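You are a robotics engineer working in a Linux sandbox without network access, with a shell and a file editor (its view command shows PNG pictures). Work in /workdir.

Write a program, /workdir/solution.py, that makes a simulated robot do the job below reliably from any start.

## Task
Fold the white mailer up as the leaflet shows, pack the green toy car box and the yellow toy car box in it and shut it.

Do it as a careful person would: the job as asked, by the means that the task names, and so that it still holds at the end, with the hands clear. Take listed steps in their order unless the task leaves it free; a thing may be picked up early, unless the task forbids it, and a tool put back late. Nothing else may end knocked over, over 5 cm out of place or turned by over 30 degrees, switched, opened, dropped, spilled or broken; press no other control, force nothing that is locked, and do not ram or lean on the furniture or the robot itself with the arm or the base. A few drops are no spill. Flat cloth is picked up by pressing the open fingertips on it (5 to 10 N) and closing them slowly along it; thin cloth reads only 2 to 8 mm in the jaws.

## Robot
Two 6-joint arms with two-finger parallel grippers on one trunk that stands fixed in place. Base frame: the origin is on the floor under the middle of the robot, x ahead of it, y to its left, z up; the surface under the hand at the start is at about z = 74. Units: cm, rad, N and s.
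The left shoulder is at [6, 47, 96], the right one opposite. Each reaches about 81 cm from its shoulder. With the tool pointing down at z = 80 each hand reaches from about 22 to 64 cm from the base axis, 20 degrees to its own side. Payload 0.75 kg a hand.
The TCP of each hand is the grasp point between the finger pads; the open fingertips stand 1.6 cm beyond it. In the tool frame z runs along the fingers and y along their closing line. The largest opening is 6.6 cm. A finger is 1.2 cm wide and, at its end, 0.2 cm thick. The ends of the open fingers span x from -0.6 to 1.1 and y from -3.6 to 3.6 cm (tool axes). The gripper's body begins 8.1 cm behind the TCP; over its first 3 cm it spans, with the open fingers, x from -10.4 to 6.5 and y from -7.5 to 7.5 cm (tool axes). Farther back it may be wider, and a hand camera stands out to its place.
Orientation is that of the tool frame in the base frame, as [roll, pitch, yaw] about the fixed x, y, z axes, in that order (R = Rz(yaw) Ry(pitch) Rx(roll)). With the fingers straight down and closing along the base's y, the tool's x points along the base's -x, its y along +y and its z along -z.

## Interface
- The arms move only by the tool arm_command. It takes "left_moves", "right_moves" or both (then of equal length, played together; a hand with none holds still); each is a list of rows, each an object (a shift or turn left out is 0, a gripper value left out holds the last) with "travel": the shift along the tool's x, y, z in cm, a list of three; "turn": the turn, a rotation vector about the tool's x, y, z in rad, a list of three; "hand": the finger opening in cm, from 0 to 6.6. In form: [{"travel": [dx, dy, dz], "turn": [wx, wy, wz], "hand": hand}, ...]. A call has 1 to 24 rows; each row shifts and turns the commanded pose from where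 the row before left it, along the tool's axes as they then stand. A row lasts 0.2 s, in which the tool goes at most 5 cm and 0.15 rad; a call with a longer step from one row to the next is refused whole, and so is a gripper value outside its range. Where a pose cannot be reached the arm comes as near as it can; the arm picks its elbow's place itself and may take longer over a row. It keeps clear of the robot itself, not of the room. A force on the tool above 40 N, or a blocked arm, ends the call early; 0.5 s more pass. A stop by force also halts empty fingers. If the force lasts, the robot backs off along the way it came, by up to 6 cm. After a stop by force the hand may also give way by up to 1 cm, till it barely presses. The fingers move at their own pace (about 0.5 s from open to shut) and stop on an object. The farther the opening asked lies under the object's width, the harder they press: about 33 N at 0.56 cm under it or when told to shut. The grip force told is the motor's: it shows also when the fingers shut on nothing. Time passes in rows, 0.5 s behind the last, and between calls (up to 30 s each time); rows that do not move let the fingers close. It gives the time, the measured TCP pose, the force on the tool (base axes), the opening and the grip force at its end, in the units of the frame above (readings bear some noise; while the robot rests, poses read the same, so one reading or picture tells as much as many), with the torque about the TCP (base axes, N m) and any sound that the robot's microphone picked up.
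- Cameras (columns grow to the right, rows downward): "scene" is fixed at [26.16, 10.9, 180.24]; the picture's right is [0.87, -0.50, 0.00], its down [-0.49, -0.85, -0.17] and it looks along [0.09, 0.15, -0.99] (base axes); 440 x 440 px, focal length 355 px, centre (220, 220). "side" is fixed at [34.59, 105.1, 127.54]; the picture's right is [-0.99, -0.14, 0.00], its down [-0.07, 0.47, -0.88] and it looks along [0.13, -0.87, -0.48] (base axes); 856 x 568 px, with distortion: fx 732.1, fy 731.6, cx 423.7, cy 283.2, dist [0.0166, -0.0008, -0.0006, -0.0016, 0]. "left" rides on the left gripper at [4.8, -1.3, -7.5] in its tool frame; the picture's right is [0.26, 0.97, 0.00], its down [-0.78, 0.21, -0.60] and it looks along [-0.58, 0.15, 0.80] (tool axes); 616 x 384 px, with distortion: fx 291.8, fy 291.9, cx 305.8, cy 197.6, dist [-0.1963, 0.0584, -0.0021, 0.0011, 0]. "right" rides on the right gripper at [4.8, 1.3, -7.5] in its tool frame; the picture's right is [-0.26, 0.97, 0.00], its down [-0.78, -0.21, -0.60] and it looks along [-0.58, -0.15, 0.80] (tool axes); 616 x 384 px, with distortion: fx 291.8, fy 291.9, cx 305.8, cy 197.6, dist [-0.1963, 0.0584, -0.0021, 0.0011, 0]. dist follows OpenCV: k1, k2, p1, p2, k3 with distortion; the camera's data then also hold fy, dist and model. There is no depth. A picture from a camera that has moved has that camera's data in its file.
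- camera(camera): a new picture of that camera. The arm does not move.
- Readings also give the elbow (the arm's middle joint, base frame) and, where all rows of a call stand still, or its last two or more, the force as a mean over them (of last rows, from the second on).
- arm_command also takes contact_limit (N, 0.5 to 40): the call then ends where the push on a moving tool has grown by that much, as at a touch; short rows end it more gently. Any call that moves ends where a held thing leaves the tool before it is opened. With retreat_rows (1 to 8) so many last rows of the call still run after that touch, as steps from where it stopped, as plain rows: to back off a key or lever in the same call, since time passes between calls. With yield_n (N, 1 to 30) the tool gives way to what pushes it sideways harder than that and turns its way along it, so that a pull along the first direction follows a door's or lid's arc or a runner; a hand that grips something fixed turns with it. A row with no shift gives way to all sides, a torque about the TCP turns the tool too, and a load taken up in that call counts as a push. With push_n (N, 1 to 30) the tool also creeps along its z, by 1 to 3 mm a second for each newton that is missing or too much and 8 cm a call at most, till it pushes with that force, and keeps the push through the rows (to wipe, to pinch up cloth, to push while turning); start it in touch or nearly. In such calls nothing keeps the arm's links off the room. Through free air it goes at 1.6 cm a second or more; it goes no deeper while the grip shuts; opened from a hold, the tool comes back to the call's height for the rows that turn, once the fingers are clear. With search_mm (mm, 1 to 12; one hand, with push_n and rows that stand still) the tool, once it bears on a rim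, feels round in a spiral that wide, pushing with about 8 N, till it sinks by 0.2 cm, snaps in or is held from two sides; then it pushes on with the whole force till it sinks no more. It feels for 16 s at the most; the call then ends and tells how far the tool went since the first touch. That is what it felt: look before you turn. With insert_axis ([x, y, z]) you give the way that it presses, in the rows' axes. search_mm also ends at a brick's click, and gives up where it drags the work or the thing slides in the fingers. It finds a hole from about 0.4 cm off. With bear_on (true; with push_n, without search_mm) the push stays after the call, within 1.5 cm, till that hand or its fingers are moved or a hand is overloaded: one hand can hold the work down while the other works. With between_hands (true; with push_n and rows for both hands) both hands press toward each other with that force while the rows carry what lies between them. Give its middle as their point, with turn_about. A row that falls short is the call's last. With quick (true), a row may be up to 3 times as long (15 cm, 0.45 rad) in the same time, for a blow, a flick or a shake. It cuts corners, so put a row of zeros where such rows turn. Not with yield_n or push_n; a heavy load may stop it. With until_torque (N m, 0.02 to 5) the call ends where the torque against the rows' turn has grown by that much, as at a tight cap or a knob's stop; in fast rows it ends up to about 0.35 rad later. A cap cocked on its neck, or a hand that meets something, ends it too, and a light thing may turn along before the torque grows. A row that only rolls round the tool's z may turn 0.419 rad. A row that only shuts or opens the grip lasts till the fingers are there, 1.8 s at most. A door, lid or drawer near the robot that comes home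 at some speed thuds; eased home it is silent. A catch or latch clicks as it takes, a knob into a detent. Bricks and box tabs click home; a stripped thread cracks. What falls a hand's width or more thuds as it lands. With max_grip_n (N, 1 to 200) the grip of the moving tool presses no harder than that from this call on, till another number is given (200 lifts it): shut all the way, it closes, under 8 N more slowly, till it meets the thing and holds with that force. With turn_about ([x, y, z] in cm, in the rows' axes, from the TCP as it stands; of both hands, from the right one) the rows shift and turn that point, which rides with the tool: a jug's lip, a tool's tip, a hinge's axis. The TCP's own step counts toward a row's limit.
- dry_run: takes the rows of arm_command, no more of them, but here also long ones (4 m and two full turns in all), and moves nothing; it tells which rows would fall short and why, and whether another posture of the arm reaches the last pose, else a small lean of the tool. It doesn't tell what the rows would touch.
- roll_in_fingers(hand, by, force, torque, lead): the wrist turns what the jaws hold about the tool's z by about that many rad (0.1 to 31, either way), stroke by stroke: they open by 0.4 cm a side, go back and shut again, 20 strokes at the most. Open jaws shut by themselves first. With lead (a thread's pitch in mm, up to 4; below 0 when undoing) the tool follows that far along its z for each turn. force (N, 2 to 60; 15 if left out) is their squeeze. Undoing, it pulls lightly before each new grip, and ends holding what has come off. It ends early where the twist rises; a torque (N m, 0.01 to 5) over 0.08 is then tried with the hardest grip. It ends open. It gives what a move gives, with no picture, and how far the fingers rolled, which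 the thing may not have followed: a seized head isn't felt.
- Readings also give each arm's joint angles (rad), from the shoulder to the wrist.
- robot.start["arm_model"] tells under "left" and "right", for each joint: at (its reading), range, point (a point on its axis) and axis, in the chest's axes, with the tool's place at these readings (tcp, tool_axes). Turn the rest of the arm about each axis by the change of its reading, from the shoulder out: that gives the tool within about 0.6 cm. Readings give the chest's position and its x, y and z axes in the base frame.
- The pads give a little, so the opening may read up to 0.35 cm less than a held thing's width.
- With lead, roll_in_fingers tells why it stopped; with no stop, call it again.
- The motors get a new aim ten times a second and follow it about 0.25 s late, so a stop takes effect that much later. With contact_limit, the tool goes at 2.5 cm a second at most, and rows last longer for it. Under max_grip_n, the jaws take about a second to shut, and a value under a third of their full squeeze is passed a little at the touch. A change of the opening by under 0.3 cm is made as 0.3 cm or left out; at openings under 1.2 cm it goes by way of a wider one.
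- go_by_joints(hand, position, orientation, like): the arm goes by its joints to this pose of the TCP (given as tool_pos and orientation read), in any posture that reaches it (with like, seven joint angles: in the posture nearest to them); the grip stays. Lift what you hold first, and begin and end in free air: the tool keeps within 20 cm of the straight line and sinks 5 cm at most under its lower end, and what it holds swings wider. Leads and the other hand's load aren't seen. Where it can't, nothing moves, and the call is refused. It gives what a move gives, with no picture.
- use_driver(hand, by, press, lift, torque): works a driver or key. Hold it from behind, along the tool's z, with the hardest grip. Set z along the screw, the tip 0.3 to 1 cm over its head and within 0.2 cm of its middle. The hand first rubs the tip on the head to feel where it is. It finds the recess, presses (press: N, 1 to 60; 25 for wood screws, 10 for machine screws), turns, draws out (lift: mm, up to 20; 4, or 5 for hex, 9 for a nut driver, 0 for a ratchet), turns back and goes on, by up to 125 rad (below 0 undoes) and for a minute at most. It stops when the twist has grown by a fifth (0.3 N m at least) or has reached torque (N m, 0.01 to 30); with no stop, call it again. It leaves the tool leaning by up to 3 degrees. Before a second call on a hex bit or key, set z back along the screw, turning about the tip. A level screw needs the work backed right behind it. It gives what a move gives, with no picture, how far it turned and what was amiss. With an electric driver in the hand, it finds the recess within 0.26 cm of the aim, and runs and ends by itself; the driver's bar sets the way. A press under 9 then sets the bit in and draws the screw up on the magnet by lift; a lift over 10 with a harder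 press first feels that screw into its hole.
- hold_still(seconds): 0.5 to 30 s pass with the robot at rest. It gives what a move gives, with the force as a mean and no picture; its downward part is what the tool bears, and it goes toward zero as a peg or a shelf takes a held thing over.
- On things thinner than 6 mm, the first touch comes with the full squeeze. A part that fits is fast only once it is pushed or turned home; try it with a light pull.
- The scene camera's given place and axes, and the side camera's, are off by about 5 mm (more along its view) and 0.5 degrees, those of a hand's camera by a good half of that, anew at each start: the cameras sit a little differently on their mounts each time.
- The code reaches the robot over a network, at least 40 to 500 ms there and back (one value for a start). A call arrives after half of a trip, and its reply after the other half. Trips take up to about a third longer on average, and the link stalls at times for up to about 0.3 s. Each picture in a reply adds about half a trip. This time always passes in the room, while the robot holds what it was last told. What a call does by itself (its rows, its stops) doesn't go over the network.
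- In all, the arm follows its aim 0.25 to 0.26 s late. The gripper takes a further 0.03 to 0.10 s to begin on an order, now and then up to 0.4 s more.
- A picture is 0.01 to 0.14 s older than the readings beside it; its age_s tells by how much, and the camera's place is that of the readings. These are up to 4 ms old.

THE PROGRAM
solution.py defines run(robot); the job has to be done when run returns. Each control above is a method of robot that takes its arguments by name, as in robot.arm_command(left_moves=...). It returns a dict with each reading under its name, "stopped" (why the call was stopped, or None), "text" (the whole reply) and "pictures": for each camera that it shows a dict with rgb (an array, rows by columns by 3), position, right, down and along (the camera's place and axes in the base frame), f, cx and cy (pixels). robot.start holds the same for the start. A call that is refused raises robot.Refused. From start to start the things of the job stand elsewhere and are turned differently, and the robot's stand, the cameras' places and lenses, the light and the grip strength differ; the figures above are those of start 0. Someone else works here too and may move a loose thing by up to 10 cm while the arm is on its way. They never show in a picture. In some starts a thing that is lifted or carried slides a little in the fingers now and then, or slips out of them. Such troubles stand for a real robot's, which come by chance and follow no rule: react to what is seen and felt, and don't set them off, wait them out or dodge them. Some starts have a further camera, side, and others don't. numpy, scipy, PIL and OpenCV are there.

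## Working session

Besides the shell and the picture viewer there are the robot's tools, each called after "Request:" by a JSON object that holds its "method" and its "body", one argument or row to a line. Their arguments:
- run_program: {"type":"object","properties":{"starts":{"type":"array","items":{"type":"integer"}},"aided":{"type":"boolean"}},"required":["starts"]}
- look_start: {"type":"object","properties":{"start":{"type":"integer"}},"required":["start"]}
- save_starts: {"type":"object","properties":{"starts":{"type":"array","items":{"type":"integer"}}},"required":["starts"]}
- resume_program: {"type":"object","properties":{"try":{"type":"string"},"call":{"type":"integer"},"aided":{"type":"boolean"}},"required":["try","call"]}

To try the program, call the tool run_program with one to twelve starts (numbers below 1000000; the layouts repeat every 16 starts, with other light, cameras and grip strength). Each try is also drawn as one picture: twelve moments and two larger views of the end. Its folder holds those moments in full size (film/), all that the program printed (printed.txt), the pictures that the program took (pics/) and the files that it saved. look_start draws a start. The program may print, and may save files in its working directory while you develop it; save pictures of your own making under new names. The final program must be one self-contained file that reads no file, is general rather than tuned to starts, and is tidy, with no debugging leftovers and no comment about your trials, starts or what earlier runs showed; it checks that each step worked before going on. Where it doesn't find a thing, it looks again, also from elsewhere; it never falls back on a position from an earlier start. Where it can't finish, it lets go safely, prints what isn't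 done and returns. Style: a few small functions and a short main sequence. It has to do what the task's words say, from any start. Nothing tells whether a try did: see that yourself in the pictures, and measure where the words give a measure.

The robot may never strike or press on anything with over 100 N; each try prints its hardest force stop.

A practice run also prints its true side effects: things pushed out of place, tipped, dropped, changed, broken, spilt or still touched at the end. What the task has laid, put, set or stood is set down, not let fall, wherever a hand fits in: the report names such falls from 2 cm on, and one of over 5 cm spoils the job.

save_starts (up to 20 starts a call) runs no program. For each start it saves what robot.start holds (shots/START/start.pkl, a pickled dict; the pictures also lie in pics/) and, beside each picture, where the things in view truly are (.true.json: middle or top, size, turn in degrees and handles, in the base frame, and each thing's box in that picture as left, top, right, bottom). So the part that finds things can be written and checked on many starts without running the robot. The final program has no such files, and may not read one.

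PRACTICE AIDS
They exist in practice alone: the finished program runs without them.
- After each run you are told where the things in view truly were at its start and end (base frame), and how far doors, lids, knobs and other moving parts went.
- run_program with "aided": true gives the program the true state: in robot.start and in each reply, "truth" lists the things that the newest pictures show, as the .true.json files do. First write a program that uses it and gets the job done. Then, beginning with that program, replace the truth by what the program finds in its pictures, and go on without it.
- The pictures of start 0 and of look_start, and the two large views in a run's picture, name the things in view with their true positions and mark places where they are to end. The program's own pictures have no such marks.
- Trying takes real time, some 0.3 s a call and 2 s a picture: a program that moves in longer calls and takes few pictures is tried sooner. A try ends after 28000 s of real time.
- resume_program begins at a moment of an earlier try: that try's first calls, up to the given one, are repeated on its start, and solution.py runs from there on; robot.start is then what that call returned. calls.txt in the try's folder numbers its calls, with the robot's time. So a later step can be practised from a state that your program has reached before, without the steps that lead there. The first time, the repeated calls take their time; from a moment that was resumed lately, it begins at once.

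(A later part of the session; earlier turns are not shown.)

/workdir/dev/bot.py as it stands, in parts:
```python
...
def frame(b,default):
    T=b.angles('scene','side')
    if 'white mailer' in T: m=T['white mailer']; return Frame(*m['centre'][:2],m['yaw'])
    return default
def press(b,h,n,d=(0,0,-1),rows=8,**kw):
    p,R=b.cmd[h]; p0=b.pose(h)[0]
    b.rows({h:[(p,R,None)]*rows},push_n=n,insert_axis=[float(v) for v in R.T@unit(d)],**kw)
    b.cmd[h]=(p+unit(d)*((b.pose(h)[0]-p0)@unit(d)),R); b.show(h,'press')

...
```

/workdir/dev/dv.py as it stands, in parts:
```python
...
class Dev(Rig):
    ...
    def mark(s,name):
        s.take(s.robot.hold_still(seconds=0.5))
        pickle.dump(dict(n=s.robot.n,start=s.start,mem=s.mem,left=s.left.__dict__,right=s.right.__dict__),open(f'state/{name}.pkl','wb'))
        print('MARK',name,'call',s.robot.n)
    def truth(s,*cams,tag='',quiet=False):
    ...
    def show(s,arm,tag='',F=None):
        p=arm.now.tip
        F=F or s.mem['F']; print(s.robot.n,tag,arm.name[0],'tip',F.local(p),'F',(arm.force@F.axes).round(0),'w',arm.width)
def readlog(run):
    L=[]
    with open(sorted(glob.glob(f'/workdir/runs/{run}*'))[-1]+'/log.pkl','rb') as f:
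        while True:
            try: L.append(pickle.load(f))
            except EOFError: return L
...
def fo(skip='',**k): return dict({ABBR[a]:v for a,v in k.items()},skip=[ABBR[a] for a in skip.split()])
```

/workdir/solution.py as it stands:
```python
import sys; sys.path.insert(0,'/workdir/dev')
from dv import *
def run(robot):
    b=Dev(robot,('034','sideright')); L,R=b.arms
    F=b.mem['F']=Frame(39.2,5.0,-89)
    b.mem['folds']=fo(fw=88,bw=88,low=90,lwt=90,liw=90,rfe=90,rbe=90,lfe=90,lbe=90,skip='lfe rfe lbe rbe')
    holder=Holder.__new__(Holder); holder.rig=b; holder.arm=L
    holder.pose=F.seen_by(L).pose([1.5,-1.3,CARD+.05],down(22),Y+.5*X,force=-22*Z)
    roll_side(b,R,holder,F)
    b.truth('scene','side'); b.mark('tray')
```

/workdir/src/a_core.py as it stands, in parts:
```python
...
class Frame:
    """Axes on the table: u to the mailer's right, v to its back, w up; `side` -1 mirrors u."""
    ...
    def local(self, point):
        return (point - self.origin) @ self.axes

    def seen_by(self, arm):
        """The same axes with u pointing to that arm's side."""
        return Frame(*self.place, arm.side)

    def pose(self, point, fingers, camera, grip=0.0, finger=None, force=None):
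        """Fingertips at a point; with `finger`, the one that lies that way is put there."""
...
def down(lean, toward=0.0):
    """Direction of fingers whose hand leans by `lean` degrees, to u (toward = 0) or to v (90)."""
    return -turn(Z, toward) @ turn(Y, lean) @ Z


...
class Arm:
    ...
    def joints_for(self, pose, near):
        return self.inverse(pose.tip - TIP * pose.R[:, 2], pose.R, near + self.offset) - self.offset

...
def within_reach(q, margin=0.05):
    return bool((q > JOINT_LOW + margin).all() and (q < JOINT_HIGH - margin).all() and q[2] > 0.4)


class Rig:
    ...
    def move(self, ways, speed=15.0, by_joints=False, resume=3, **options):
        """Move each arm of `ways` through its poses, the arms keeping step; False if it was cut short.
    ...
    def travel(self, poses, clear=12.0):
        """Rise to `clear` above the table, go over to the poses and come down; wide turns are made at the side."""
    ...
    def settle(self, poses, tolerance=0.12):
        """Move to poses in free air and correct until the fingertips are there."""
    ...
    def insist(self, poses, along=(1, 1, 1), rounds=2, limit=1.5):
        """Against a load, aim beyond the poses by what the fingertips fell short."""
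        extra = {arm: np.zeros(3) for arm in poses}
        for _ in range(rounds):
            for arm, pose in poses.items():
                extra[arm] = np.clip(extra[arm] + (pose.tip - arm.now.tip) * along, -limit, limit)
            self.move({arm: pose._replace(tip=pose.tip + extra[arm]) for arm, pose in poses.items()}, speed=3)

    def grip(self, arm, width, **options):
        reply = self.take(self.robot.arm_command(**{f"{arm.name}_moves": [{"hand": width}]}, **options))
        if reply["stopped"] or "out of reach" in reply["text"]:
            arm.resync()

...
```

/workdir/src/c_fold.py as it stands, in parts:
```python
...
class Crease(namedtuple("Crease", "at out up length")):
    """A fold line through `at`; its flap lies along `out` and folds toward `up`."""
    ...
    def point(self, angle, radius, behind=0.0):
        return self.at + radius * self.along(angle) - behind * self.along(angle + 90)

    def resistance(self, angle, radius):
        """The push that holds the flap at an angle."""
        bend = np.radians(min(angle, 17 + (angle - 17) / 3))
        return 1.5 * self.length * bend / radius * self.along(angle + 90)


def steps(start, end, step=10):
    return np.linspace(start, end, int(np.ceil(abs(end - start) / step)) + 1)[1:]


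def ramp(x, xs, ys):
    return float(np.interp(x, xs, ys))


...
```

```bash
cd /workdir; cat dev/dv.py dev/mock.py dev/mont.py
```

```text
"""dev helpers on top of src/*.py"""
import sys,os,re,pickle,glob
for _f in sorted(glob.glob('/workdir/src/[a-y]_*.py')): exec(compile(open(_f).read(),_f,'exec'))
np.set_printoptions(precision=2,suppress=True,linewidth=200)
DOWN=np.diag([-1.,1,-1])
class Counter:
    def __init__(s,robot): s.r=robot; s.n=0; s.start=robot.start; s.Refused=robot.Refused
    def __getattr__(s,k):
        f=getattr(s.r,k)
        def g(**kw):
            r=f(**kw); s.n+=1
            if 'truth' in r and r.get('pictures'): s.truth=r['truth']
            with open('log.pkl','ab') as o: pickle.dump(dict(n=s.n,kind=k,kw=kw,r=r),o)
            t=r.get('text','')
            extra=[l[:110] for l in t.split('\n') if l and not re.match(r'(t:|left_|right_|chest|stops so|left joints|right joints)',l)] if k!='camera' else []
            if extra: print(s.n,'>>',extra)
            if STRICT[0] and r.get('stopped'): raise SystemExit('stopped')
            return r
        return g
class Dev(Rig):
    def __init__(s,robot,resume=None):
        c=Counter(robot); s.mem={}
        if resume:
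            st=pickle.load(open(glob.glob(f'/workdir/runs/{resume[0]}*')[0]+f'/state/{resume[1]}.pkl','rb'))
            c.n=st['n']; c.start=st['start']; Rig.__init__(s,c); s.mem=st['mem']
            for a in s.arms: a.__dict__.update(st[a.name])
        else: Rig.__init__(s,c)
        s.start={k:v for k,v in c.start.items()}
        os.makedirs('state',exist_ok=True)
    def mark(s,name):
        s.take(s.robot.hold_still(seconds=0.5))
        pickle.dump(dict(n=s.robot.n,start=s.start,mem=s.mem,left=s.left.__dict__,right=s.right.__dict__),open(f'state/{name}.pkl','wb'))
        print('MARK',name,'call',s.robot.n)
    def truth(s,*cams,tag='',quiet=False):
        T={}
        for c in cams or ('scene',):
            s.look(c); T.update({t['name'].replace('white mailer ',''):t for t in s.robot.truth})
        m=T.get('white mailer',{})
        if 'centre' in m:
            yaw=m['yaw']
            for k in('front wall','back wall','left outer wall','right outer wall'):
                if k in T: a=np.degrees(np.arctan2(T[k]['axis'][1],T[k]['axis'][0])); yaw=(m['yaw']*2+(a-m['yaw']+45)%90-45)/2; break
            s.mem['F']=Frame(*m['centre'][:2],yaw)
        if not quiet: print(s.robot.n,tag,'T',m.get('centre'),m.get('yaw'),m.get('tilt') or '',' '.join(''.join(w[0] for w in k.split())+':%.0f'%t['now'] for k,t in sorted(T.items()) if 'now' in t and abs(t['now'])>0.5))
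        return T
    def show(s,arm,tag='',F=None):
        p=arm.now.tip
        F=F or s.mem['F']; print(s.robot.n,tag,arm.name[0],'tip',F.local(p),'F',(arm.force@F.axes).round(0),'w',arm.width)
def readlog(run):
    L=[]
    with open(sorted(glob.glob(f'/workdir/runs/{run}*'))[-1]+'/log.pkl','rb') as f:
        while True:
            try: L.append(pickle.load(f))
            except EOFError: return L
MOCK=[0]; STRICT=[0]
import json
sys.path.insert(0,'/workdir/dev')
import lib as _lib
def tfolds(T):
    if isinstance(T,list): T={t['name'].replace('white mailer ',''):t for t in T}
    return {k.replace('lid wing','wing').replace('tuck flap','tuck'):t['now'] for k,t in T.items() if 'now' in t}
def overlay(pic,F,folds,col=(0,0,255),im=None,s=2):
    if im is None: im=cv2.resize(np.array(pic['rgb'])[...,::-1].copy(),None,fx=s,fy=s,interpolation=cv2.INTER_CUBIC)
    for n,(R,t) in place_panels(folds).items():
        P=np.array([[u,v,.14] for u,v in PANELS[n].outline])@R.T+t
        q=(_lib.project(pic,F(P))+.5)*s-.5
        cv2.polylines(im,[np.clip(q*16,-1e6,1e6).astype('i4')],True,col,1,cv2.LINE_AA,4)
    return im

ABBR={''.join(w[0] for w in n.split())+('g' if 'wing' in n else ''):n for n in PANELS}
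def fo(skip='',**k): return dict({ABBR[a]:v for a,v in k.items()},skip=[ABBR[a] for a in skip.split()])
"""Offline check of a solution.py: reach, joint limits, table, platform and hand-hand clearance."""
import sys,os,pickle,itertools; sys.path.insert(0,'/workdir/dev')
from dv import *
import dv
def box(x,y,z): return np.array(list(itertools.product(x,y,z)),float)
def parts(h,w):
    g=w/2; P=[]
    for s in(1,-1):
        P.append(np.vstack([box((-.55,.6),(s*g,s*(g+.2)),(1.6,)),box((-2.9,2.9),(s*(g+.4),s*(g+2.7)),(-4.7,)),box((-2,2),(s*(g+.6),s*(g+2.7)),(-7.7,))]))
    P.append(np.vstack([box((-1.8,1.8),(-7.5,7.5),(-7.7,-10.4)),box((-3.2,3.2),(-1.5,1.5),(-10.4,))]))
    s=-1 if h=='left' else 1
    P.append(np.vstack([box((4.2,6.5),(s*.2,s*2.5),(-7.2,-9.6)),box((2,),(0,),(-9,))]))
    P.append(np.vstack([box((-10.4,-6),(-2.3,2.3),(-9.5,-14)),box((-2,),(-1,1),(-13,))]))
    P.append(box((-2.6,2.6),(-2.8,2.8),(-10.4,-22.5)))
    return P
def dist(A,B):
    v=A.mean(0)-B.mean(0)
    if v@v>900: return 9.
    for i in range(60):
        s=A[np.argmin(A@v)]-B[np.argmax(B@v)]; d=v-s
        if d@d<1e-9 or v@v<1e-4 or v@d<1e-3*(v@v): break
        v=v-d*min(1,v@d/(d@d))
    return np.linalg.norm(v)
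def plat(P):
    return min(dist(P,box((-5,16.9),(y-10,y+10),(70,83))) for y in [P[:,1].mean()])
NAMES=['f','f','rail','cam','d405','body','arm']
def cards(F,folds):
    C={}
    for n,(R,t) in place_panels(folds).items():
        if folds.get(n,0) is None or n=='base' or n in folds.get('skip',()): continue
        P=np.array([[u,v,w] for u,v in PANELS[n].outline for w in(0,CARD)])@R.T+t
        if P[:,2].max()>0.5: C[''.join(w[0] for w in n.split())+('g' if 'wing' in n else '')]=F(P)
    return C
class Refused(Exception): pass
class Mock:
    Refused=Refused
    def __init__(s,start,state=None):
        s.start=start; s.arm={h:Arm(h,start) for h in('left','right')}; s.n=0
        if state:
            for h,a in s.arm.items(): a.__dict__.update(state[h])
            s.n=state['n']
        s.c={h:a.command.copy() for h,a in s.arm.items()}; s.q={h:a.q.copy() for h,a in s.arm.items()}; s.w={h:a.width for h,a in s.arm.items()}; s.rig=None; s.rows=0
    def world(s,h):
        a=s.arm[h]; q=s.q[h]+(getattr(s.rig,h).offset if s.rig else 0)
        p,R=a.forward(q); P=[x@R.T+p for x in parts(h,s.w[h])]
        pl=chain(q)[2]@a.mirror; e,w=pl[2],pl[3]; d=(e-w)/30; cube=box((-2.2,2.2),(-2.2,2.2),(-2.2,2.2))
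        P.append(np.vstack([cube+w+d*2,cube*1.2+w+d*10,cube*.8+e]))
        return P
    def reply(s,stopped=None):
        r=dict(stopped=stopped,text='',pictures={})
        for h,a in s.arm.items():
            p,R=a.forward(s.q[h])
            r.update({h+'_gripper_force':0,h+'_tool_pos':list(p),h+'_orientation':list(Rotation.from_matrix(R).as_euler('xyz')),h+'_width':s.w[h],h+'_contact_force':[0,0,0],h+'_moment':[0,0,0],h+'_joint angles':np.insert(s.q[h],2,0)})
        return r
    def arm_command(s,left_moves=None,right_moves=None,**kw):
        M={h:m for h,m in(('left',left_moves),('right',right_moves)) if m}; worst={}; hits={}; s.n+=1
        def note(k,v):
            if k not in worst or v<worst[k]: worst[k]=v
        for i in range(len(next(iter(M.values())))):
            s.rows+=1
            for h,m in M.items():
                a=s.arm[h]; p,R=a.forward(s.c[h]); row=dict(travel=[0,0,0],turn=[0,0,0])|m[i]
                note(h[0]+' step',min(5-np.linalg.norm(row['travel']),(.15-np.linalg.norm(row['turn']))*10))
                q=a.inverse(p+R@row['travel'],R@spin(row['turn']),s.c[h]); s.w[h]=row.get('hand',s.w[h])
                m_=np.minimum(q-JOINT_LOW,JOINT_HIGH-q); note(h[0]+' joint%d'%m_.argmin(),m_.min()*10-0.3); note(h[0]+' sing',abs(q[4])*10-1.5); note(h[0]+' jump',0.5-np.abs(q-s.c[h]).max())
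                s.c[h]=q; sag=a.lead(q,0*q,np.zeros(3)); f=a.lead(q,1+0*q,np.zeros(3))-sag
                s.q[h]=row.get('_q',s.q[h])
            W={h:s.world(h) for h in s.c}
            for h in M:
                note(h[0]+' table',min(x[:,2].min() for x in W[h][2:])-74.3-0.7)
                note(h[0]+' plat',min(plat(x) for x in W[h])-1.5)
            fo=s.rig.mem.get('folds') if s.rig else None
            if fo is not None:
                C=cards(s.rig.mem['F'],fo)
                for h in M:
                    for pn,x in zip(NAMES,W[h]):
                        for cn,c in C.items():
                            if (x.min(0)>c.max(0)+1).any() or (c.min(0)>x.max(0)+1).any(): continue
                            d=dist(x,c)
                            if d<0.4: hits.setdefault(f"{h[0]}{pn}-{cn}",[]).append((i,d))
            note('hands',min(dist(a,b) for a in W['left'] for b in W['right'])-2.0)
        bad={k:round(float(v),1) for k,v in worst.items() if v<0}
        if bad: print(s.n,'** MOCK',bad)
        if hits: print(s.n,'** MOCK card',' '.join(f"{k}[{v[0][0]}-{v[-1][0]}]{min(d for _,d in v):.1f}" for k,v in hits.items()),'of',i+1)
        return s.reply()
    def hold_still(s,**kw): s.n+=1; return s.reply()
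    def camera(s,camera): s.n+=1; return dict(stopped=None,truth=[],pictures={camera:s.start['pictures'].get(camera)})
if __name__=='__main__':
    src=open('/workdir/solution.py').read(); m=re.search(r"Dev\(robot,\('(\w+)','(\w+)'\)",src)
    if m:
        st=pickle.load(open(glob.glob(f'/workdir/runs/{m[1]}*')[0]+f'/state/{m[2]}.pkl','rb')); M=Mock(st['start'],st)
    else: M=Mock(pickle.load(open(f'/workdir/shots/{sys.argv[1] if len(sys.argv)>1 else 14}/start.pkl','rb')))
    os.makedirs('/tmp/mock',exist_ok=True); os.chdir('/tmp/mock'); open('log.pkl','w').close()
    r0=dv.Arm.row; dv.Arm.row=lambda a,q,*k:dict(r0(a,q,*k),_q=q)
    i0=dv.Dev.__init__
    def init(s,*a,**k): i0(s,*a,**k); M.rig=s
    dv.Dev.__init__=init; dv.Dev.show=lambda *a,**k:None; dv.Dev.truth=lambda s,*c,**k:([s.look(x) for x in c or('scene',)],{})[1]; dv.MOCK[0]=1
    ns={}; exec(src,ns); ns['run'](M); print('mock done',M.n,'calls',M.rows,'rows')
import sys,glob,cv2,numpy as np
# usage: mont.py run cam[,cam] cols [x0 y0 x1 y1 scale] [from:to]
run=sorted(glob.glob(f'/workdir/runs/{sys.argv[1]}*'))[-1] if sys.argv[1]!='last' else sorted(glob.glob('/workdir/runs/*'))[-1]
cams=sys.argv[2].split(','); cols=int(sys.argv[3]); a=sys.argv[4:]
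sl=slice(None)
if a and ':' in a[-1]: sl=slice(*[int(x) if x else None for x in a.pop().split(':')])
fs=[f for f in sorted(glob.glob(run+'/pics/*.png'),key=lambda f:int(f.split('/')[-1].split('_')[0])) if f[:-4].split('_')[-1] in cams and '/000_' not in f][sl]
ims=[]
for f in fs:
    im=cv2.imread(f)
    if f[:-4].split('_')[-1] in('left','right'): im=im[::-1,::-1]
    if len(a)>=4: im=im[int(a[1]):int(a[3]),int(a[0]):int(a[2])]
    s=float(a[-1]) if len(a) in(1,5) else 1
    im=cv2.resize(im,None,fx=s,fy=s,interpolation=cv2.INTER_CUBIC if s>1 else cv2.INTER_AREA)
    cv2.putText(im,f.split('/')[-1][:-4],(3,14),0,0.5,(0,255,255),1); ims.append(im)
H=max(i.shape[0] for i in ims);W=max(i.shape[1] for i in ims)
out=np.zeros((H*((len(ims)+cols-1)//cols),W*min(cols,len(ims)),3),np.uint8)
for k,i in enumerate(ims): out[k//cols*H:k//cols*H+i.shape[0],k%cols*W:k%cols*W+i.shape[1]]=i
cv2.imwrite('/workdir/view/a.png',out); print(run,len(ims),out.shape)
```

```bash
cd /workdir; ls runs/037*/ runs/037*/pics | head -80; cat dev/lib.py dev/flat.py dev/cal.py dev/cal2.py; python3 - <<'E'
import json,glob
f=sorted(glob.glob('/workdir/runs/037*/pics/*.json'))[-1]; print(f)
E
python3 dev/mont.py 037 scene,side 2 -2:
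```

```text
runs/037_start14/:
calls.txt
film
film.png
log.pkl
pics
printed.txt
solution.py
state

runs/037_start14/pics:
313_right.json
313_right.png
316_right.json
316_right.png
318_right.json
318_right.png
321_right.json
321_right.png
324_right.json
324_right.png
327_right.json
327_right.png
329_right.json
329_right.png
336_right.json
336_right.png
338_right.json
338_right.png
341_right.json
341_right.png
344_right.json
344_right.png
345_scene.json
345_scene.png
346_side.json
346_side.png
import numpy as np, json, time
from scipy.spatial.transform import Rotation as Rot
np.set_printoptions(precision=2,suppress=True,linewidth=200)
D=np.diag([-1.,1,-1])
def rz(a): return Rot.from_euler('z',a,degrees=True).as_matrix()
def ry(a): return Rot.from_euler('y',a,degrees=True).as_matrix()
def rx(a): return Rot.from_euler('x',a,degrees=True).as_matrix()
def pose(r,h):
    return np.array(r[h+'_tool_pos'],float), Rot.from_euler('xyz', r[h+'_orientation']).as_matrix()
def rows_to(p,R,p1,R1,hand=None,step=3.0,astep=0.12,n=None):
    w=Rot.from_matrix(R.T@R1).as_rotvec()
    if n is None: n=max(1,int(np.ceil(max(np.linalg.norm(p1-p)/step,np.linalg.norm(w)/astep))))
    rows=[];Rc=R
    for i in range(n):
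        row={'travel':[float(v) for v in Rc.T@(p1-p)/n],'turn':[float(v) for v in w/n]}
        if hand is not None: row['hand']=hand
        rows.append(row); Rc=Rc@Rot.from_rotvec(w/n).as_matrix()
    return rows
import cv2
def load_pic(path):
    c=json.load(open(path+'.json')); c['rgb']=cv2.imread(path+'.png')[...,::-1].copy(); return c
def camR(c):
    M=np.array([c['right'],c['down'],c['along']],float); U,_,Vt=np.linalg.svd(M); return U@Vt
def project(c,P,R=None,pos=None):
    R=camR(c) if R is None else R
    pos=np.array(c['position']) if pos is None else pos
    q=(np.asarray(P,float)-pos)@R.T
    z=np.maximum(q[...,2],1e-3)
    x,y=q[...,0]/z,q[...,1]/z
    if 'dist' in c:
        k1,k2,p1,p2,k3=c['dist']; r2=x*x+y*y; g=1+r2*(k1+r2*(k2+r2*k3))
        x,y=x*g+2*p1*x*y+p2*(r2+2*x*x), y*g+p1*(r2+2*y*y)+2*p2*x*y
    return np.stack([c['f']*x+c['cx'],c.get('fy',c['f'])*y+c['cy']],-1)
def rectify(c,pose3,ur=(-24,24),vr=(-14,30),res=25,z=74.3,R=None,pos=None):
    u=np.arange(ur[0],ur[1],1/res); v=np.arange(vr[1],vr[0],-1/res)
    U,V=np.meshgrid(u,v); a=pose3[2]
    P=np.stack([pose3[0]+U*np.cos(a)-V*np.sin(a),pose3[1]+U*np.sin(a)+V*np.cos(a),0*U+z],-1)
    m=project(c,P,R,pos).astype(np.float32)
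    return cv2.remap(c['rgb'],m[...,0],m[...,1],cv2.INTER_CUBIC)
def ray(c,px,R=None):
    R=camR(c) if R is None else R
    K=np.array([[c['f'],0,c['cx']],[0,c.get('fy',c['f']),c['cy']],[0,0,1]])
    p=cv2.undistortPointsIter(np.array(px,float).reshape(-1,1,2),K,np.array(c.get('dist',np.zeros(5)),float),None,None,(3,30,1e-6)).reshape(-1,2)
    return np.c_[p,np.ones(len(p))]@R
def hit(c,px,val=74.,ax=2):
    d=ray(c,px); o=np.array(c['position']); return o+d*((val-o[ax])/d[:,ax])[:,None]
from lib import *
from scipy.optimize import least_squares
from scipy.ndimage import map_coordinates, gaussian_filter
HALF=[(0,-10.45),(.5,-10.58),(.87,-10.95),(1,-11.45),(8.5,-11.45),(8.5,-11.3),(10.9,-11.05),(13.25,-9.6),(13.25,-6.0),(12.9,-5.62),None,(13.2,-5.4),(14.95,-5.4),(14.95,-5.0),(21.35,-4.7),(21.35,-3.8),None,(21.35,-1.7),(21.35,1.7),None,(21.35,3.8),(21.35,4.7),(14.95,5.0),(14.95,5.4),(13.2,5.4),None,(12.9,5.62),(13.25,6.0),(13.25,9.6),(10.9,11.05),(8.5,11.3),None,(9.0,11.95),(10.3,12.8),(11.6,14.2),(12.85,16.3),(12.85,19.6),(7.7,21.3),(7.7,21.95),(7.25,21.95),(7.25,25.4),(7.0,26.35),(6.25,27.1),(5.25,27.4),(0,27.4)]
def samples(half=HALF,step=0.5):
    P=[];N=[];I=[]
    segs=[(a,b) for a,b in zip(half,half[1:]) if a and b]
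    for v in(-2.75,2.75):
        c=[(7.95,v-1.1),(7.95,v+1.1),(8.4,v+1.1),(8.4,v-1.1)]; segs+=list(zip(c,c[1:]+c[:1]))
    for i,(a,b) in enumerate(segs):
        a,b=np.array(a,float),np.array(b,float); l=np.linalg.norm(b-a); n=max(1,int(l/step)); t=(b-a)/l
        for k in range(n):
            for s in(1,-1):
                p=a+(b-a)*(k+.5)/n; P.append([p[0]*s,p[1],0.28]); N.append([t[1]*s,-t[0],0]); I.append((i,(k+.5)/n))
    return np.array(P),np.array(N),I,segs
def white(rgb):
    return gaussian_filter(rgb[...,2].astype(np.float32),0.7)
def fit(c,F,R=None,pos=None,reach=(30,20,12,8,5,3,3),PN=None):
    """camera pose (R world->cam, pos) from the flat blank at frame F"""
    P,N=PN or samples()[:2]; P=P@F.R.T+F.o; N=N@F.R.T
    R0=camR(c) if R is None else R; p0=np.array(c['position'],float) if pos is None else pos
    rgb=c['rgb'].astype(np.float32); W=white(c['rgb']); H,Wd=W.shape
    dark=cv2.dilate(cv2.morphologyEx(((rgb[...,0]-rgb[...,2]<0.15*rgb[...,0]+3)&(rgb.max(2)<120)).astype(np.uint8),cv2.MORPH_OPEN,np.ones((7,7))),np.ones((7,7)))
    x=np.zeros(6); cam=lambda x:(R0@Rot.from_rotvec(x[:3]).as_matrix().T,p0+x[3:])
    for r in reach:
        R,p=cam(x); q=project(c,P,R,p); n=project(c,P+N*.05,R,p)-q; t=project(c,P+np.cross([0,0,1],N)*.05,R,p)-q
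        t/=np.linalg.norm(t,axis=1)[:,None]+1e-9; n-=t*(n*t).sum(1)[:,None]; n/=np.linalg.norm(n,axis=1)[:,None]+1e-9
        cq=(P-p)@R.T; ok=(q[:,0]>4)&(q[:,0]<Wd-4)&(q[:,1]>4)&(q[:,1]<H-4)&(cq[:,2]>0.45*np.linalg.norm(cq,axis=1))
        s=np.arange(-r,r+.01,.5); S=q[:,None]+s[None,:,None]*n[:,None]
        V=map_coordinates(W,[S[...,1],S[...,0]],order=1,mode='nearest'); G=-np.gradient(V,axis=1)*2
        G[map_coordinates(dark,[S[...,1],S[...,0]],order=0,mode='nearest')>0]=0
        k=(G*(1-.3*np.abs(s)/r)).argmax(1); k=np.clip(k,1,len(s)-2); i=np.arange(len(k)); g=G[i,k]
        d=s[k]+.5*np.clip(.5*(G[i,k-1]-G[i,k+1])/np.minimum(G[i,k-1]-2*g+G[i,k+1],-1e-6),-1,1)
        ok&=g>10; E=q+d[:,None]*n
        f=lambda x:np.r_[((project(c,P[ok],*cam(x))-E[ok])*n[ok]).sum(1),x[:3]*8,x[3:]*.5]
        o=least_squares(f,x,loss='cauchy',f_scale=max(.5,r/6)); x=o.x
    res=o.fun[:-6]
    return (*cam(x),dict(n=ok.sum(),inl=(np.abs(res)<1).sum(),ok=ok,E=E,res=res))
import sys; sys.path.insert(0,'/workdir/dev')
from bot import *
import flat
sp=np.load('dev/startposes.npy')[14]; F=Frame(sp[0],sp[1],np.degrees(sp[2]))
out=[];ims=[]
for e in readlog('010'):
    if e['kind']!='cam' or e['name']=='scene': continue
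    h=e['name']; c=e['pic']; R,p,info=flat.fit(c,F); tp,tR=pose(e['r'],h)
    dR=R.T@camR(c); tip=tp+tR@[0,0,1.6]; tip2=p+dR@(tip-c['position'])
    q=np.delete(e['r'][h+'_joint angles'],2)
    print(e['n'],h[0],info['n'],info['inl'],'q',q.round(1),'rot(tool)',np.degrees(tR.T@Rot.from_matrix(dR).as_rotvec()).round(1),'dtip(tool)',tR.T@(tip2-tip),'world',tip2-tip)
    out.append((e,R,p,info))
pickle.dump(out,open('/tmp/cal.pkl','wb'))
import sys; sys.path.insert(0,'/workdir/dev')
from bot import *
from scipy.optimize import least_squares
out=pickle.load(open('/tmp/cal.pkl','rb'))
def grav(q):
    # rough gravity torque per joint (canonical right arm)
    def U(q):
        p,R,e,w=kin.fk('right',q); g=p+R@[-1.0,0,-11]
        return 9.81*(0.8*(e[2]-96)*.6+0.6*(e[2]*.45+w[2]*.55)+0.7*g[2])/100
    return np.array([-(U(q+1e-4*np.eye(6)[i])-U(q))/1e-4 for i in range(6)])
for h in HANDS:
    Dd=[(np.delete(e['r'][h+'_joint angles'],2),e,R,p) for e,R,p,i in out if e['name']==h and i['inl']>40 and i['inl']>.75*i['n']]
    G=[grav(d[0]) for d in Dd]
    for mode in range(4):
        def res(x,pri=True):
            r=[]
            for (q,e,R,p),g in zip(Dd,G):
                c=e['pic']; tp,tR=pose(e['r'],h); Rc=tR.T@camR(c).T; pc=tR.T@(c['position']-tp)
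                dq=x[:6]+(x[12:18]*g if mode&1 else 0)+(x[18:24]*np.tanh(g/.03) if mode&2 else 0)
                P0,R0,_,_=kin.fk(h,q); P1,R1,_,_=kin.fk(h,q+dq); P=tp+P1-P0; Rt=R1@R0.T@tR
                Rcw=Rt@Rot.from_rotvec(x[6:9]).as_matrix()@Rc; pcw=P+Rt@(pc+x[9:12])
                dR=R.T@Rcw.T; tip=P+Rt@[0,0,1.6]
                r.append(np.r_[p+dR@(tip-pcw)-tip-x[24:27],np.degrees(Rot.from_matrix(dR).as_rotvec())*.3])
            r=np.array(r)
            return np.r_[r.ravel(),x[:6]*1,x[6:9]*15,x[9:12]*.3,x[12:24]*1,x[24:27]*1] if pri else r
        o=least_squares(res,np.zeros(27),loss='soft_l1',f_scale=.2); x=o.x; r=res(x,False)
        print(h,mode,'rms',r.std(0),'dq',np.degrees(x[:6]).round(1),'cam',np.degrees(x[6:9]).round(1),x[9:12],'flex',np.degrees(x[12:18]).round(1),'bl',np.degrees(x[18:24]).round(1),x[24:27])
    print(np.array(G)[[0,3,7,10]])
/workdir/runs/037_start14/pics/346_side.json
/workdir/runs/037_start14 2 (568, 1712, 3)
```

View /workdir/view/a.png

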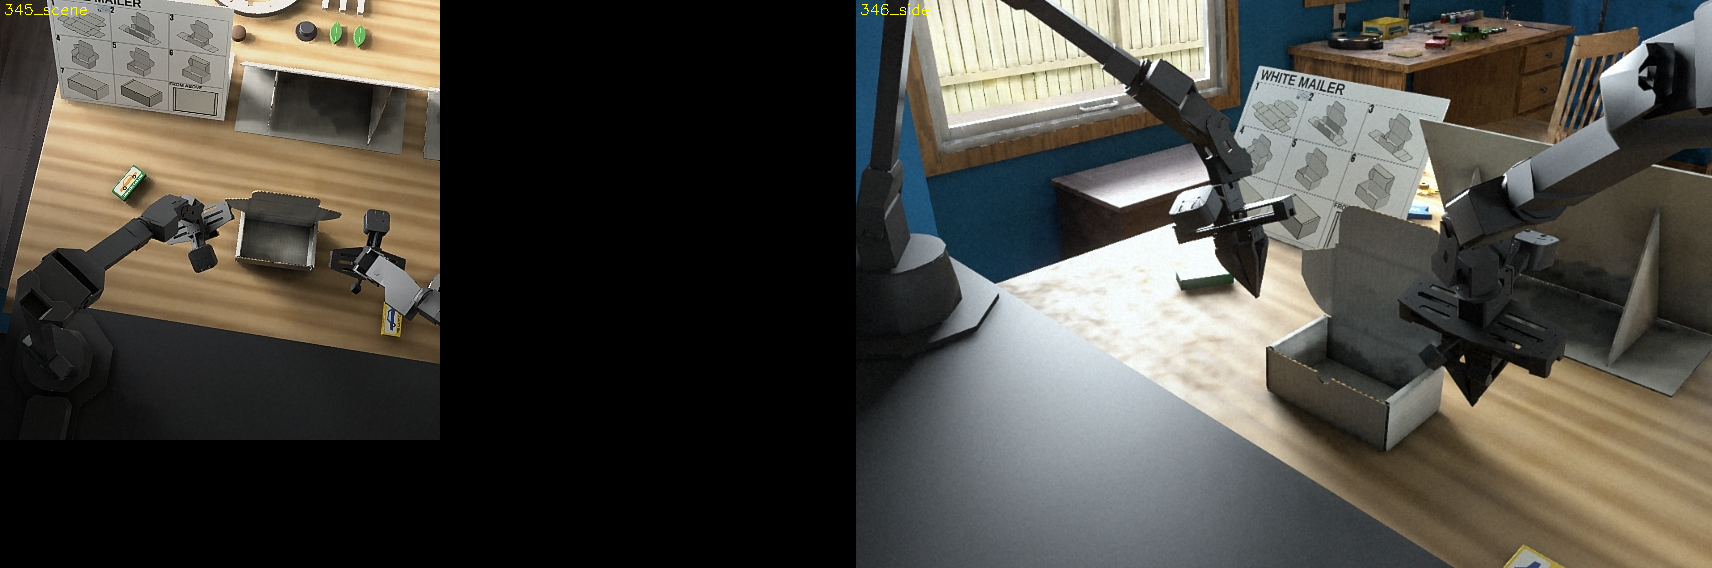

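```bash
cd /workdir; ls view pics | head -60; ls shots/14 shots/14/pics; python3 - <<'E'
import sys; sys.path.insert(0,'dev')
from dv import *
L=readlog('037')
st=pickle.load(open('runs/037_start14/state/tray.pkl','rb'))
for e in L[-3:]:
    if e['kind']=='camera':
        for t in e['r']['truth']: print(t)
        break
print(st['left']['offset'],st['left']['mount'],st['right']['offset'])
E
```

```text
pics:

view:
a.png
b.png
scenes0.png
scenes1.png
scenes2.png
scenes3.png
shots/14:
pics
start.pkl

shots/14/pics:
000_left.json
000_left.png
000_left.true.json
000_right.json
000_right.png
000_right.true.json
000_scene.json
000_scene.png
000_scene.true.json
000_side.json
000_side.png
000_side.true.json
{'name': 'white mailer', 'centre': [40.2, 5.0, 74.1], 'size': [17.6, 10.8, 0.3], 'yaw': -89.0, 'tilt': 0, 'foot_top_z': [74.0, 74.3]}
{'name': 'green toy car box', 'centre': [49.6, 42.4, 74.9], 'size': [8.5, 4.0, 1.8], 'yaw': -28.0, 'tilt': 0, 'foot_top_z': [74.0, 75.8]}
{'name': 'white mailer inside', 'top': [40.6, 5.0, 74.3], 'size': [13.2, 8.1], 'yaw': -89.0}
{'name': 'yellow toy car box', 'centre': [27.0, -24.1, 74.9], 'size': [8.5, 4.0, 1.8], 'yaw': 0.0, 'tilt': 0, 'foot_top_z': [74.0, 75.8]}
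{'name': 'white mailer left wall top', 'centre': [40.0, 13.5, 80.3], 'moves': 'turns', 'axis': [1.0, 0.02, 0.0], 'pivot': [40.0, 13.8, 80.3], 'now': 79.9, 'shut_open': [90.0, 0.0]}
{'name': 'white mailer left lid wing', 'centre': [45.6, 15.0, 85.5], 'handles': [[45.5, 17.2, 86.6]], 'moves': 'turns', 'axis': [0.03, 0.0, 1.0], 'pivot': [45.6, 12.8, 85.3], 'now': 0.9, 'shut_open': [90.0, 0.0]}
{'name': 'white mailer left outer wall', 'centre': [40.0, 13.8, 77.2], 'moves': 'turns', 'axis': [1.0, 0.02, 0.0], 'pivot': [40.0, 13.8, 74.1], 'now': 89.6, 'shut_open': [90.0, 0.0]}
{'name': 'white mailer left front ear', 'centre': [36.9, 13.4, 77.1], 'handles': [[38.8, 13.5, 76.7]], 'moves': 'turns', 'axis': [0.01, 0.0, -1.0], 'pivot': [34.6, 13.3, 77.3], 'now': 89.5, 'shut_open': [90.0, 0.0]}
{'name': 'white mailer left inner wall', 'centre': [40.0, 13.1, 77.4], 'handles': [[40.0, 13.1, 75.1]], 'moves': 'turns', 'axis': [1.0, 0.02, 0.0], 'pivot': [40.0, 13.2, 80.4], 'now': 99.4, 'shut_open': [90.0, 0.0]}
{'name': 'white mailer right wall top', 'centre': [40.4, -3.6, 80.3], 'moves': 'turns', 'axis': [-1.0, -0.02, 0.0], 'pivot': [40.4, -3.9, 80.3], 'now': 86.0, 'shut_open': [90.0, 0.0]}
{'name': 'white mailer left back ear', 'centre': [43.1, 13.5, 77.1], 'handles': [[41.2, 13.5, 76.7]], 'moves': 'turns', 'axis': [0.01, 0.0, 1.0], 'pivot': [45.4, 13.6, 77.3], 'now': 89.5, 'shut_open': [90.0, 0.0]}
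{'name': 'white mailer right lid wing', 'centre': [46.0, -4.9, 85.5], 'handles': [[46.1, -7.0, 86.6]], 'moves': 'turns', 'axis': [-0.03, 0.0, -1.0], 'pivot': [46.0, -2.6, 85.3], 'now': 0.0, 'shut_open': [90.0, 0.0]}
{'name': 'white mailer right front ear', 'centre': [37.3, -3.6, 77.1], 'handles': [[39.1, -3.6, 76.7]], 'moves': 'turns', 'axis': [-0.01, 0.0, 1.0], 'pivot': [34.9, -3.6, 77.3], 'now': 89.5, 'shut_open': [90.0, 0.0]}
{'name': 'white mailer right outer wall', 'centre': [40.4, -3.9, 77.2], 'moves': 'turns', 'axis': [-1.0, -0.02, 0.0], 'pivot': [40.4, -3.9, 74.1], 'now': 89.5, 'shut_open': [90.0, 0.0]}
{'name': 'white mailer right inner wall', 'centre': [40.4, -3.2, 77.3], 'handles': [[40.4, -3.1, 75.1]], 'moves': 'turns', 'axis': [-1.0, -0.02, 0.0], 'pivot': [40.4, -3.2, 80.3], 'now': 93.3, 'shut_open': [90.0, 0.0]}
{'name': 'white mailer right back ear', 'centre': [43.4, -3.5, 77.1], 'handles': [[41.6, -3.5, 76.7]], 'moves': 'turns', 'axis': [-0.01, 0.0, -1.0], 'pivot': [45.8, -3.4, 77.3], 'now': 89.5, 'shut_open': [90.0, 0.0]}
[-0.04 -0.01  0.01  0.08  0.01  0.  ] [0. 0. 0. 0. 0. 0.] [ 0.01  0.01 -0.02 -0.03  0.05 -0.05]
```

```bash
cd /workdir; python3 - <<'E'
import cv2,glob
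for s in (0,3,5,9):
    print(s,glob.glob(f'shots/{s}/pics/*.png'))
im=cv2.imread('shots/0/pics/000_left.png'); print(im.shape)
im=cv2.imread('runs/037_start14/pics/346_side.png')[60:260,360:600]
a=cv2.resize(im,None,fx=4,fy=4,interpolation=cv2.INTER_CUBIC)
b=cv2.resize(cv2.imread('runs/037_start14/pics/345_scene.png')[0:130,45:240],None,fx=4.5,fy=4.5,interpolation=cv2.INTER_CUBIC)
import numpy as np
o=np.zeros((800,960+b.shape[1],3),'u1'); o[:,:960]=a; o[:b.shape[0],960:]=b
cv2.imwrite('view/a.png',o)
E
ls runs/00*/pics | head -70
```

```text
0 ['shots/0/pics/000_scene.png', 'shots/0/pics/000_left.png', 'shots/0/pics/000_right.png', 'shots/0/pics/000_side.png']
3 ['shots/3/pics/000_scene.png', 'shots/3/pics/000_left.png', 'shots/3/pics/000_right.png', 'shots/3/pics/000_side.png']
5 ['shots/5/pics/000_scene.png', 'shots/5/pics/000_left.png', 'shots/5/pics/000_right.png', 'shots/5/pics/000_side.png']
9 ['shots/9/pics/000_scene.png', 'shots/9/pics/000_left.png', 'shots/9/pics/000_right.png', 'shots/9/pics/000_side.png']
(384, 616, 3)
runs/002_start0/pics:
000_left.json
000_left.png
000_right.json
000_right.png
000_scene.json
000_scene.png
000_side.json
000_side.png
002_left.json
002_left.png
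004_left.json
004_left.png
007_left.json
007_left.png
009_left.json
009_left.png
010_scene.json
010_scene.png
011_side.json
011_side.png

runs/003_start0/pics:
000_left.json
000_left.png
000_right.json
000_right.png
000_scene.json
000_scene.png
000_side.json
000_side.png
004_left.json
004_left.png
006_left.json
006_left.png
008_left.json
008_left.png
012_left.json
012_left.png
014_left.json
014_left.png
017_left.json
017_left.png
019_left.json
019_left.png
021_left.json
021_left.png
024_side.json
024_side.png
025_left.json
025_left.png
027_side.json
027_side.png
030_side.json
030_side.png

runs/004_start0/pics:
000_left.json
000_left.png
000_right.json
000_right.png
000_scene.json
000_scene.png
000_side.json
000_side.png
003_side.json
003_side.png
006_side.json
006_side.png
009_side.json
```

View /workdir/view/a.png

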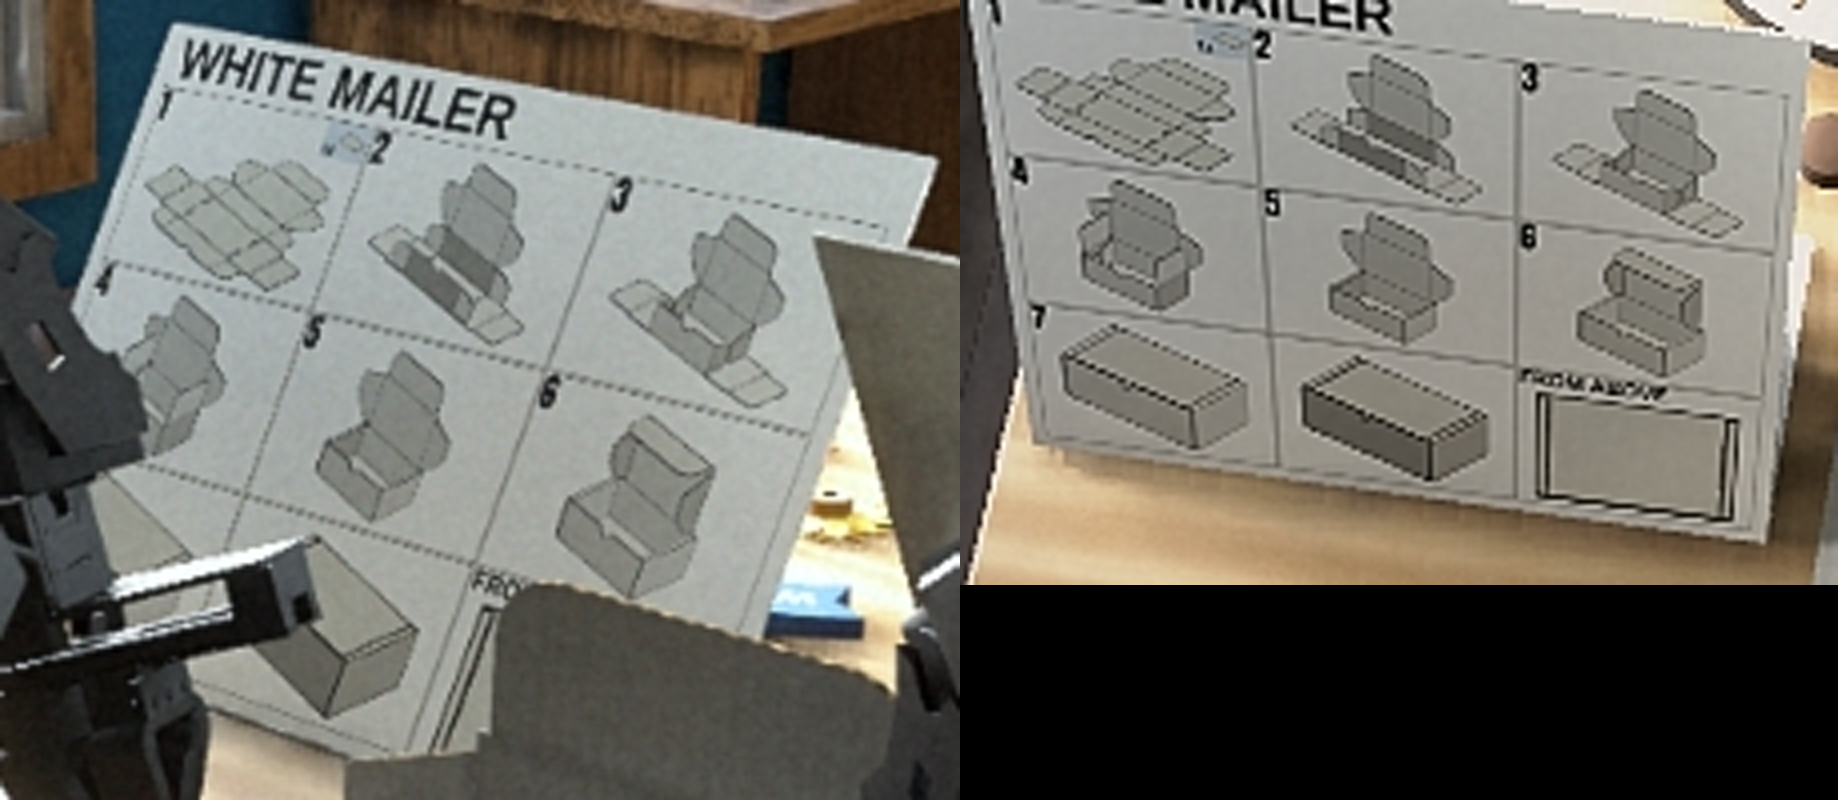

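```bash
cd /workdir
cat > src/d_pack.py <<'E'


# ---------------------------------------------------------------- packing

CAR = np.array([4.0, 8.5, 1.8])
CAR_GRIP = 8.0


def car_pose(frame, point, grip=None):
    """Jaws across a toy car box that lies along v; the hand leans forward to keep clear of the lid."""
    return frame.pose(point, down(18, -90), Y, grip)


def pick_car(rig, arm, x, y, yaw, twist):
    """Take a toy car box by its long sides, with the wrist's twist as near to `twist` as can be."""
    def cost(frame):
        q = arm.joints_for(car_pose(frame, 0.6 * Z), POSTURE)
        return abs(q[5] - twist) + 10 * (not within_reach(q, 0.2))

    car = min((Frame(x, y, yaw + a) for a in (-90, 90)), key=cost)
    rig.travel({arm: car_pose(car, 4 * Z, OPEN)}, clear=9)
    rig.move({arm: car_pose(car, 0.6 * Z)}, speed=5)
    rig.settle({arm: car_pose(car, 0.6 * Z)}, 0.2)
    rig.grip(arm, 0, max_grip_n=CAR_GRIP)
    rig.show(arm)
    rig.move({arm: car_pose(car, 3 * Z)}, speed=5, resume=0)
    rig.show(arm)


def pack_car(rig, arm, frame, place):
    side = frame.seen_by(arm)
    at = lambda w, grip=None: car_pose(side, [2.55, 0.3, w], grip)
    pick_car(rig, arm, *place, arm.joints_for(at(1), POSTURE)[5])
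    rig.travel({arm: car_pose(side, [17, -2, 3])}, clear=3)
    rig.move({arm: [car_pose(side, [15, -1, 8.5]), car_pose(side, [6, -0.3, 8.5]), at(8.5)]}, speed=10, resume=0)
    rig.settle({arm: at(8.5)})
    rig.show(arm); rig.truth(arm.name, 'side')
    rig.move({arm: at(2)}, speed=5, resume=0)
    rig.move({arm: at(0.8)._replace(force=-Z)}, speed=2, resume=0)
    rig.show(arm)
    rig.grip(arm, 4.7, max_grip_n=200)
    rig.move({arm: [at(3.5), at(9, 3)]}, speed=6)
    rig.move({arm: car_pose(side, [17, -2, 12])})
E
cat > src/e_lid.py <<'E'


# ---------------------------------------------------------------- shutting

LID = Crease(np.array([0, 5.4, 6.24]), Z, -Y, 15.4)


def hold_lid(rig, arm, frame):
    """Take the upright lid from above, across its tuck flap, and press the mailer onto the table."""
    side = frame.seen_by(arm)
    at = lambda w, grip=None, force=None: side.pose(np.array([0, 5.4, 15.3]) - w * down(20), down(20), -X, grip, None, force)
    rig.travel({arm: at(9.5, OPEN)}, clear=24)
    rig.move({arm: [at(0, 4), at(0, 1.5)]}, speed=6)
    rig.grip(arm, 0)
    rig.move({arm: at(0, None, -8 * Z)})
    return at


def fold_wing(rig, arm, other, frame, angle=160):
    side = frame.seen_by(arm)
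    wing = Crease(np.array([7.7, 5.4, 11.8]), X, -Y, 9.5)
    at = lambda point, a, force=None: side.pose(point, down(68, ramp(a, [0, 150], [25, -55])), Z, force=force)
    swept = lambda a: at(wing.point(a, 4.2, 0.35), a, wing.resistance(a, 4.2))
    rig.travel({arm: at([19, 10, 13], 0)}, clear=12)
    lid = hold_lid(rig, other, frame)
    rig.show(other); rig.truth('side')
    path = [swept(a) for a in steps(-25, angle, 15)]
    rig.move({arm: [at(wing.point(-30, 5), 0)] + path}, speed=6)
    rig.insist({arm: path[-1]})
    rig.show(arm); rig.show(other); print(frame.local(path[-1].tip)); rig.truth('side', arm.name)
    rig.move({arm: path[-2:-8:-1] + [at([16, 0, 12], 80)]}, speed=8)
    rig.move({other: lid(0)})
    rig.grip(other, 3)
    rig.move({other: [lid(9.5), lid(13)]})
    rig.truth('side', 'scene')
E
cat > solution.py <<'E'
import sys; sys.path.insert(0,'/workdir/dev')
from dv import *
def run(robot):
    b=Dev(robot,('037','tray')); L,R=b.arms
    F=b.mem['F']=Frame(40.2,5.0,-89)
    b.mem['folds']=fo(fw=88,bw=88,low=90,lwt=90,liw=90,row=90,rwt=90,riw=90,rfe=90,rbe=90,lfe=90,lbe=90,skip='lfe rfe lbe rbe')
    pack_car(b,L,F,(49.6,42.4,-28))
    pack_car(b,R,F,(27,-24.1,0))
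    T=b.truth('scene','side'); print([T.get(k) for k in('green toy car box','yellow toy car box')]); b.mark('packed')
    F=b.mem['F']
    fold_wing(b,L,R,F); b.mark('wing1')
    b.mem['folds']['left wing']=95
    fold_wing(b,R,L,b.mem['F']); b.mark('wings')
E
python3 dev/mock.py | grep -i 'mock\|fail\|error\|MARK'
```

```text
325 ** MOCK {'r plat': -1.2}
326 ** MOCK {'r plat': -1.2}
327 ** MOCK {'r plat': -0.8}
MARK packed call 341Traceback (most recent call last):
  File "/workdir/dev/mock.py", line 98, in <module>
    ns={}; exec(src,ns); ns['run'](M); print('mock done',M.n,'calls',M.rows,'rows')
                         ~~~~~~~~~^^^
  File "<string>", line 11, in run
  File "/workdir/src/e_lid.py", line 25, in fold_wing
    lid = hold_lid(rig, other, frame)
  File "/workdir/src/e_lid.py", line 12, in hold_lid
    rig.travel({arm: at(9.5, OPEN)}, clear=24)
    ~~~~~~~~~~^^^^^^^^^^^^^^^^^^^^^^^^^^^^^^^^
  File "/workdir/src/a_core.py", line 294, in travel
    self.move({arm: high(pose) for arm, pose in poses.items()}, by_joints=True)
    ~~~~~~~~~^^^^^^^^^^^^^^^^^^^^^^^^^^^^^^^^^^^^^^^^^^^^^^^^^^^^^^^^^^^^^^^^^^
  File "/workdir/src/a_core.py", line 235, in move
    tracks[arm] += self.leg(arm, tracks[arm][-1], a, b, count, by_joints)
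                   ~~~~~~~~^^^^^^^^^^^^^^^^^^^^^^^^^^^^^^^^^^^^^^^^^^^^^^
  File "/workdir/src/a_core.py", line 262, in leg
    raise Failure(f"the {arm.name} arm cannot reach {b.tip.round()} {q.round(2)}")
dv.Failure: the right arm cannot reach [46.  2. 98.] [0.78 0.91 0.4  0.29 1.55 2.42]
```

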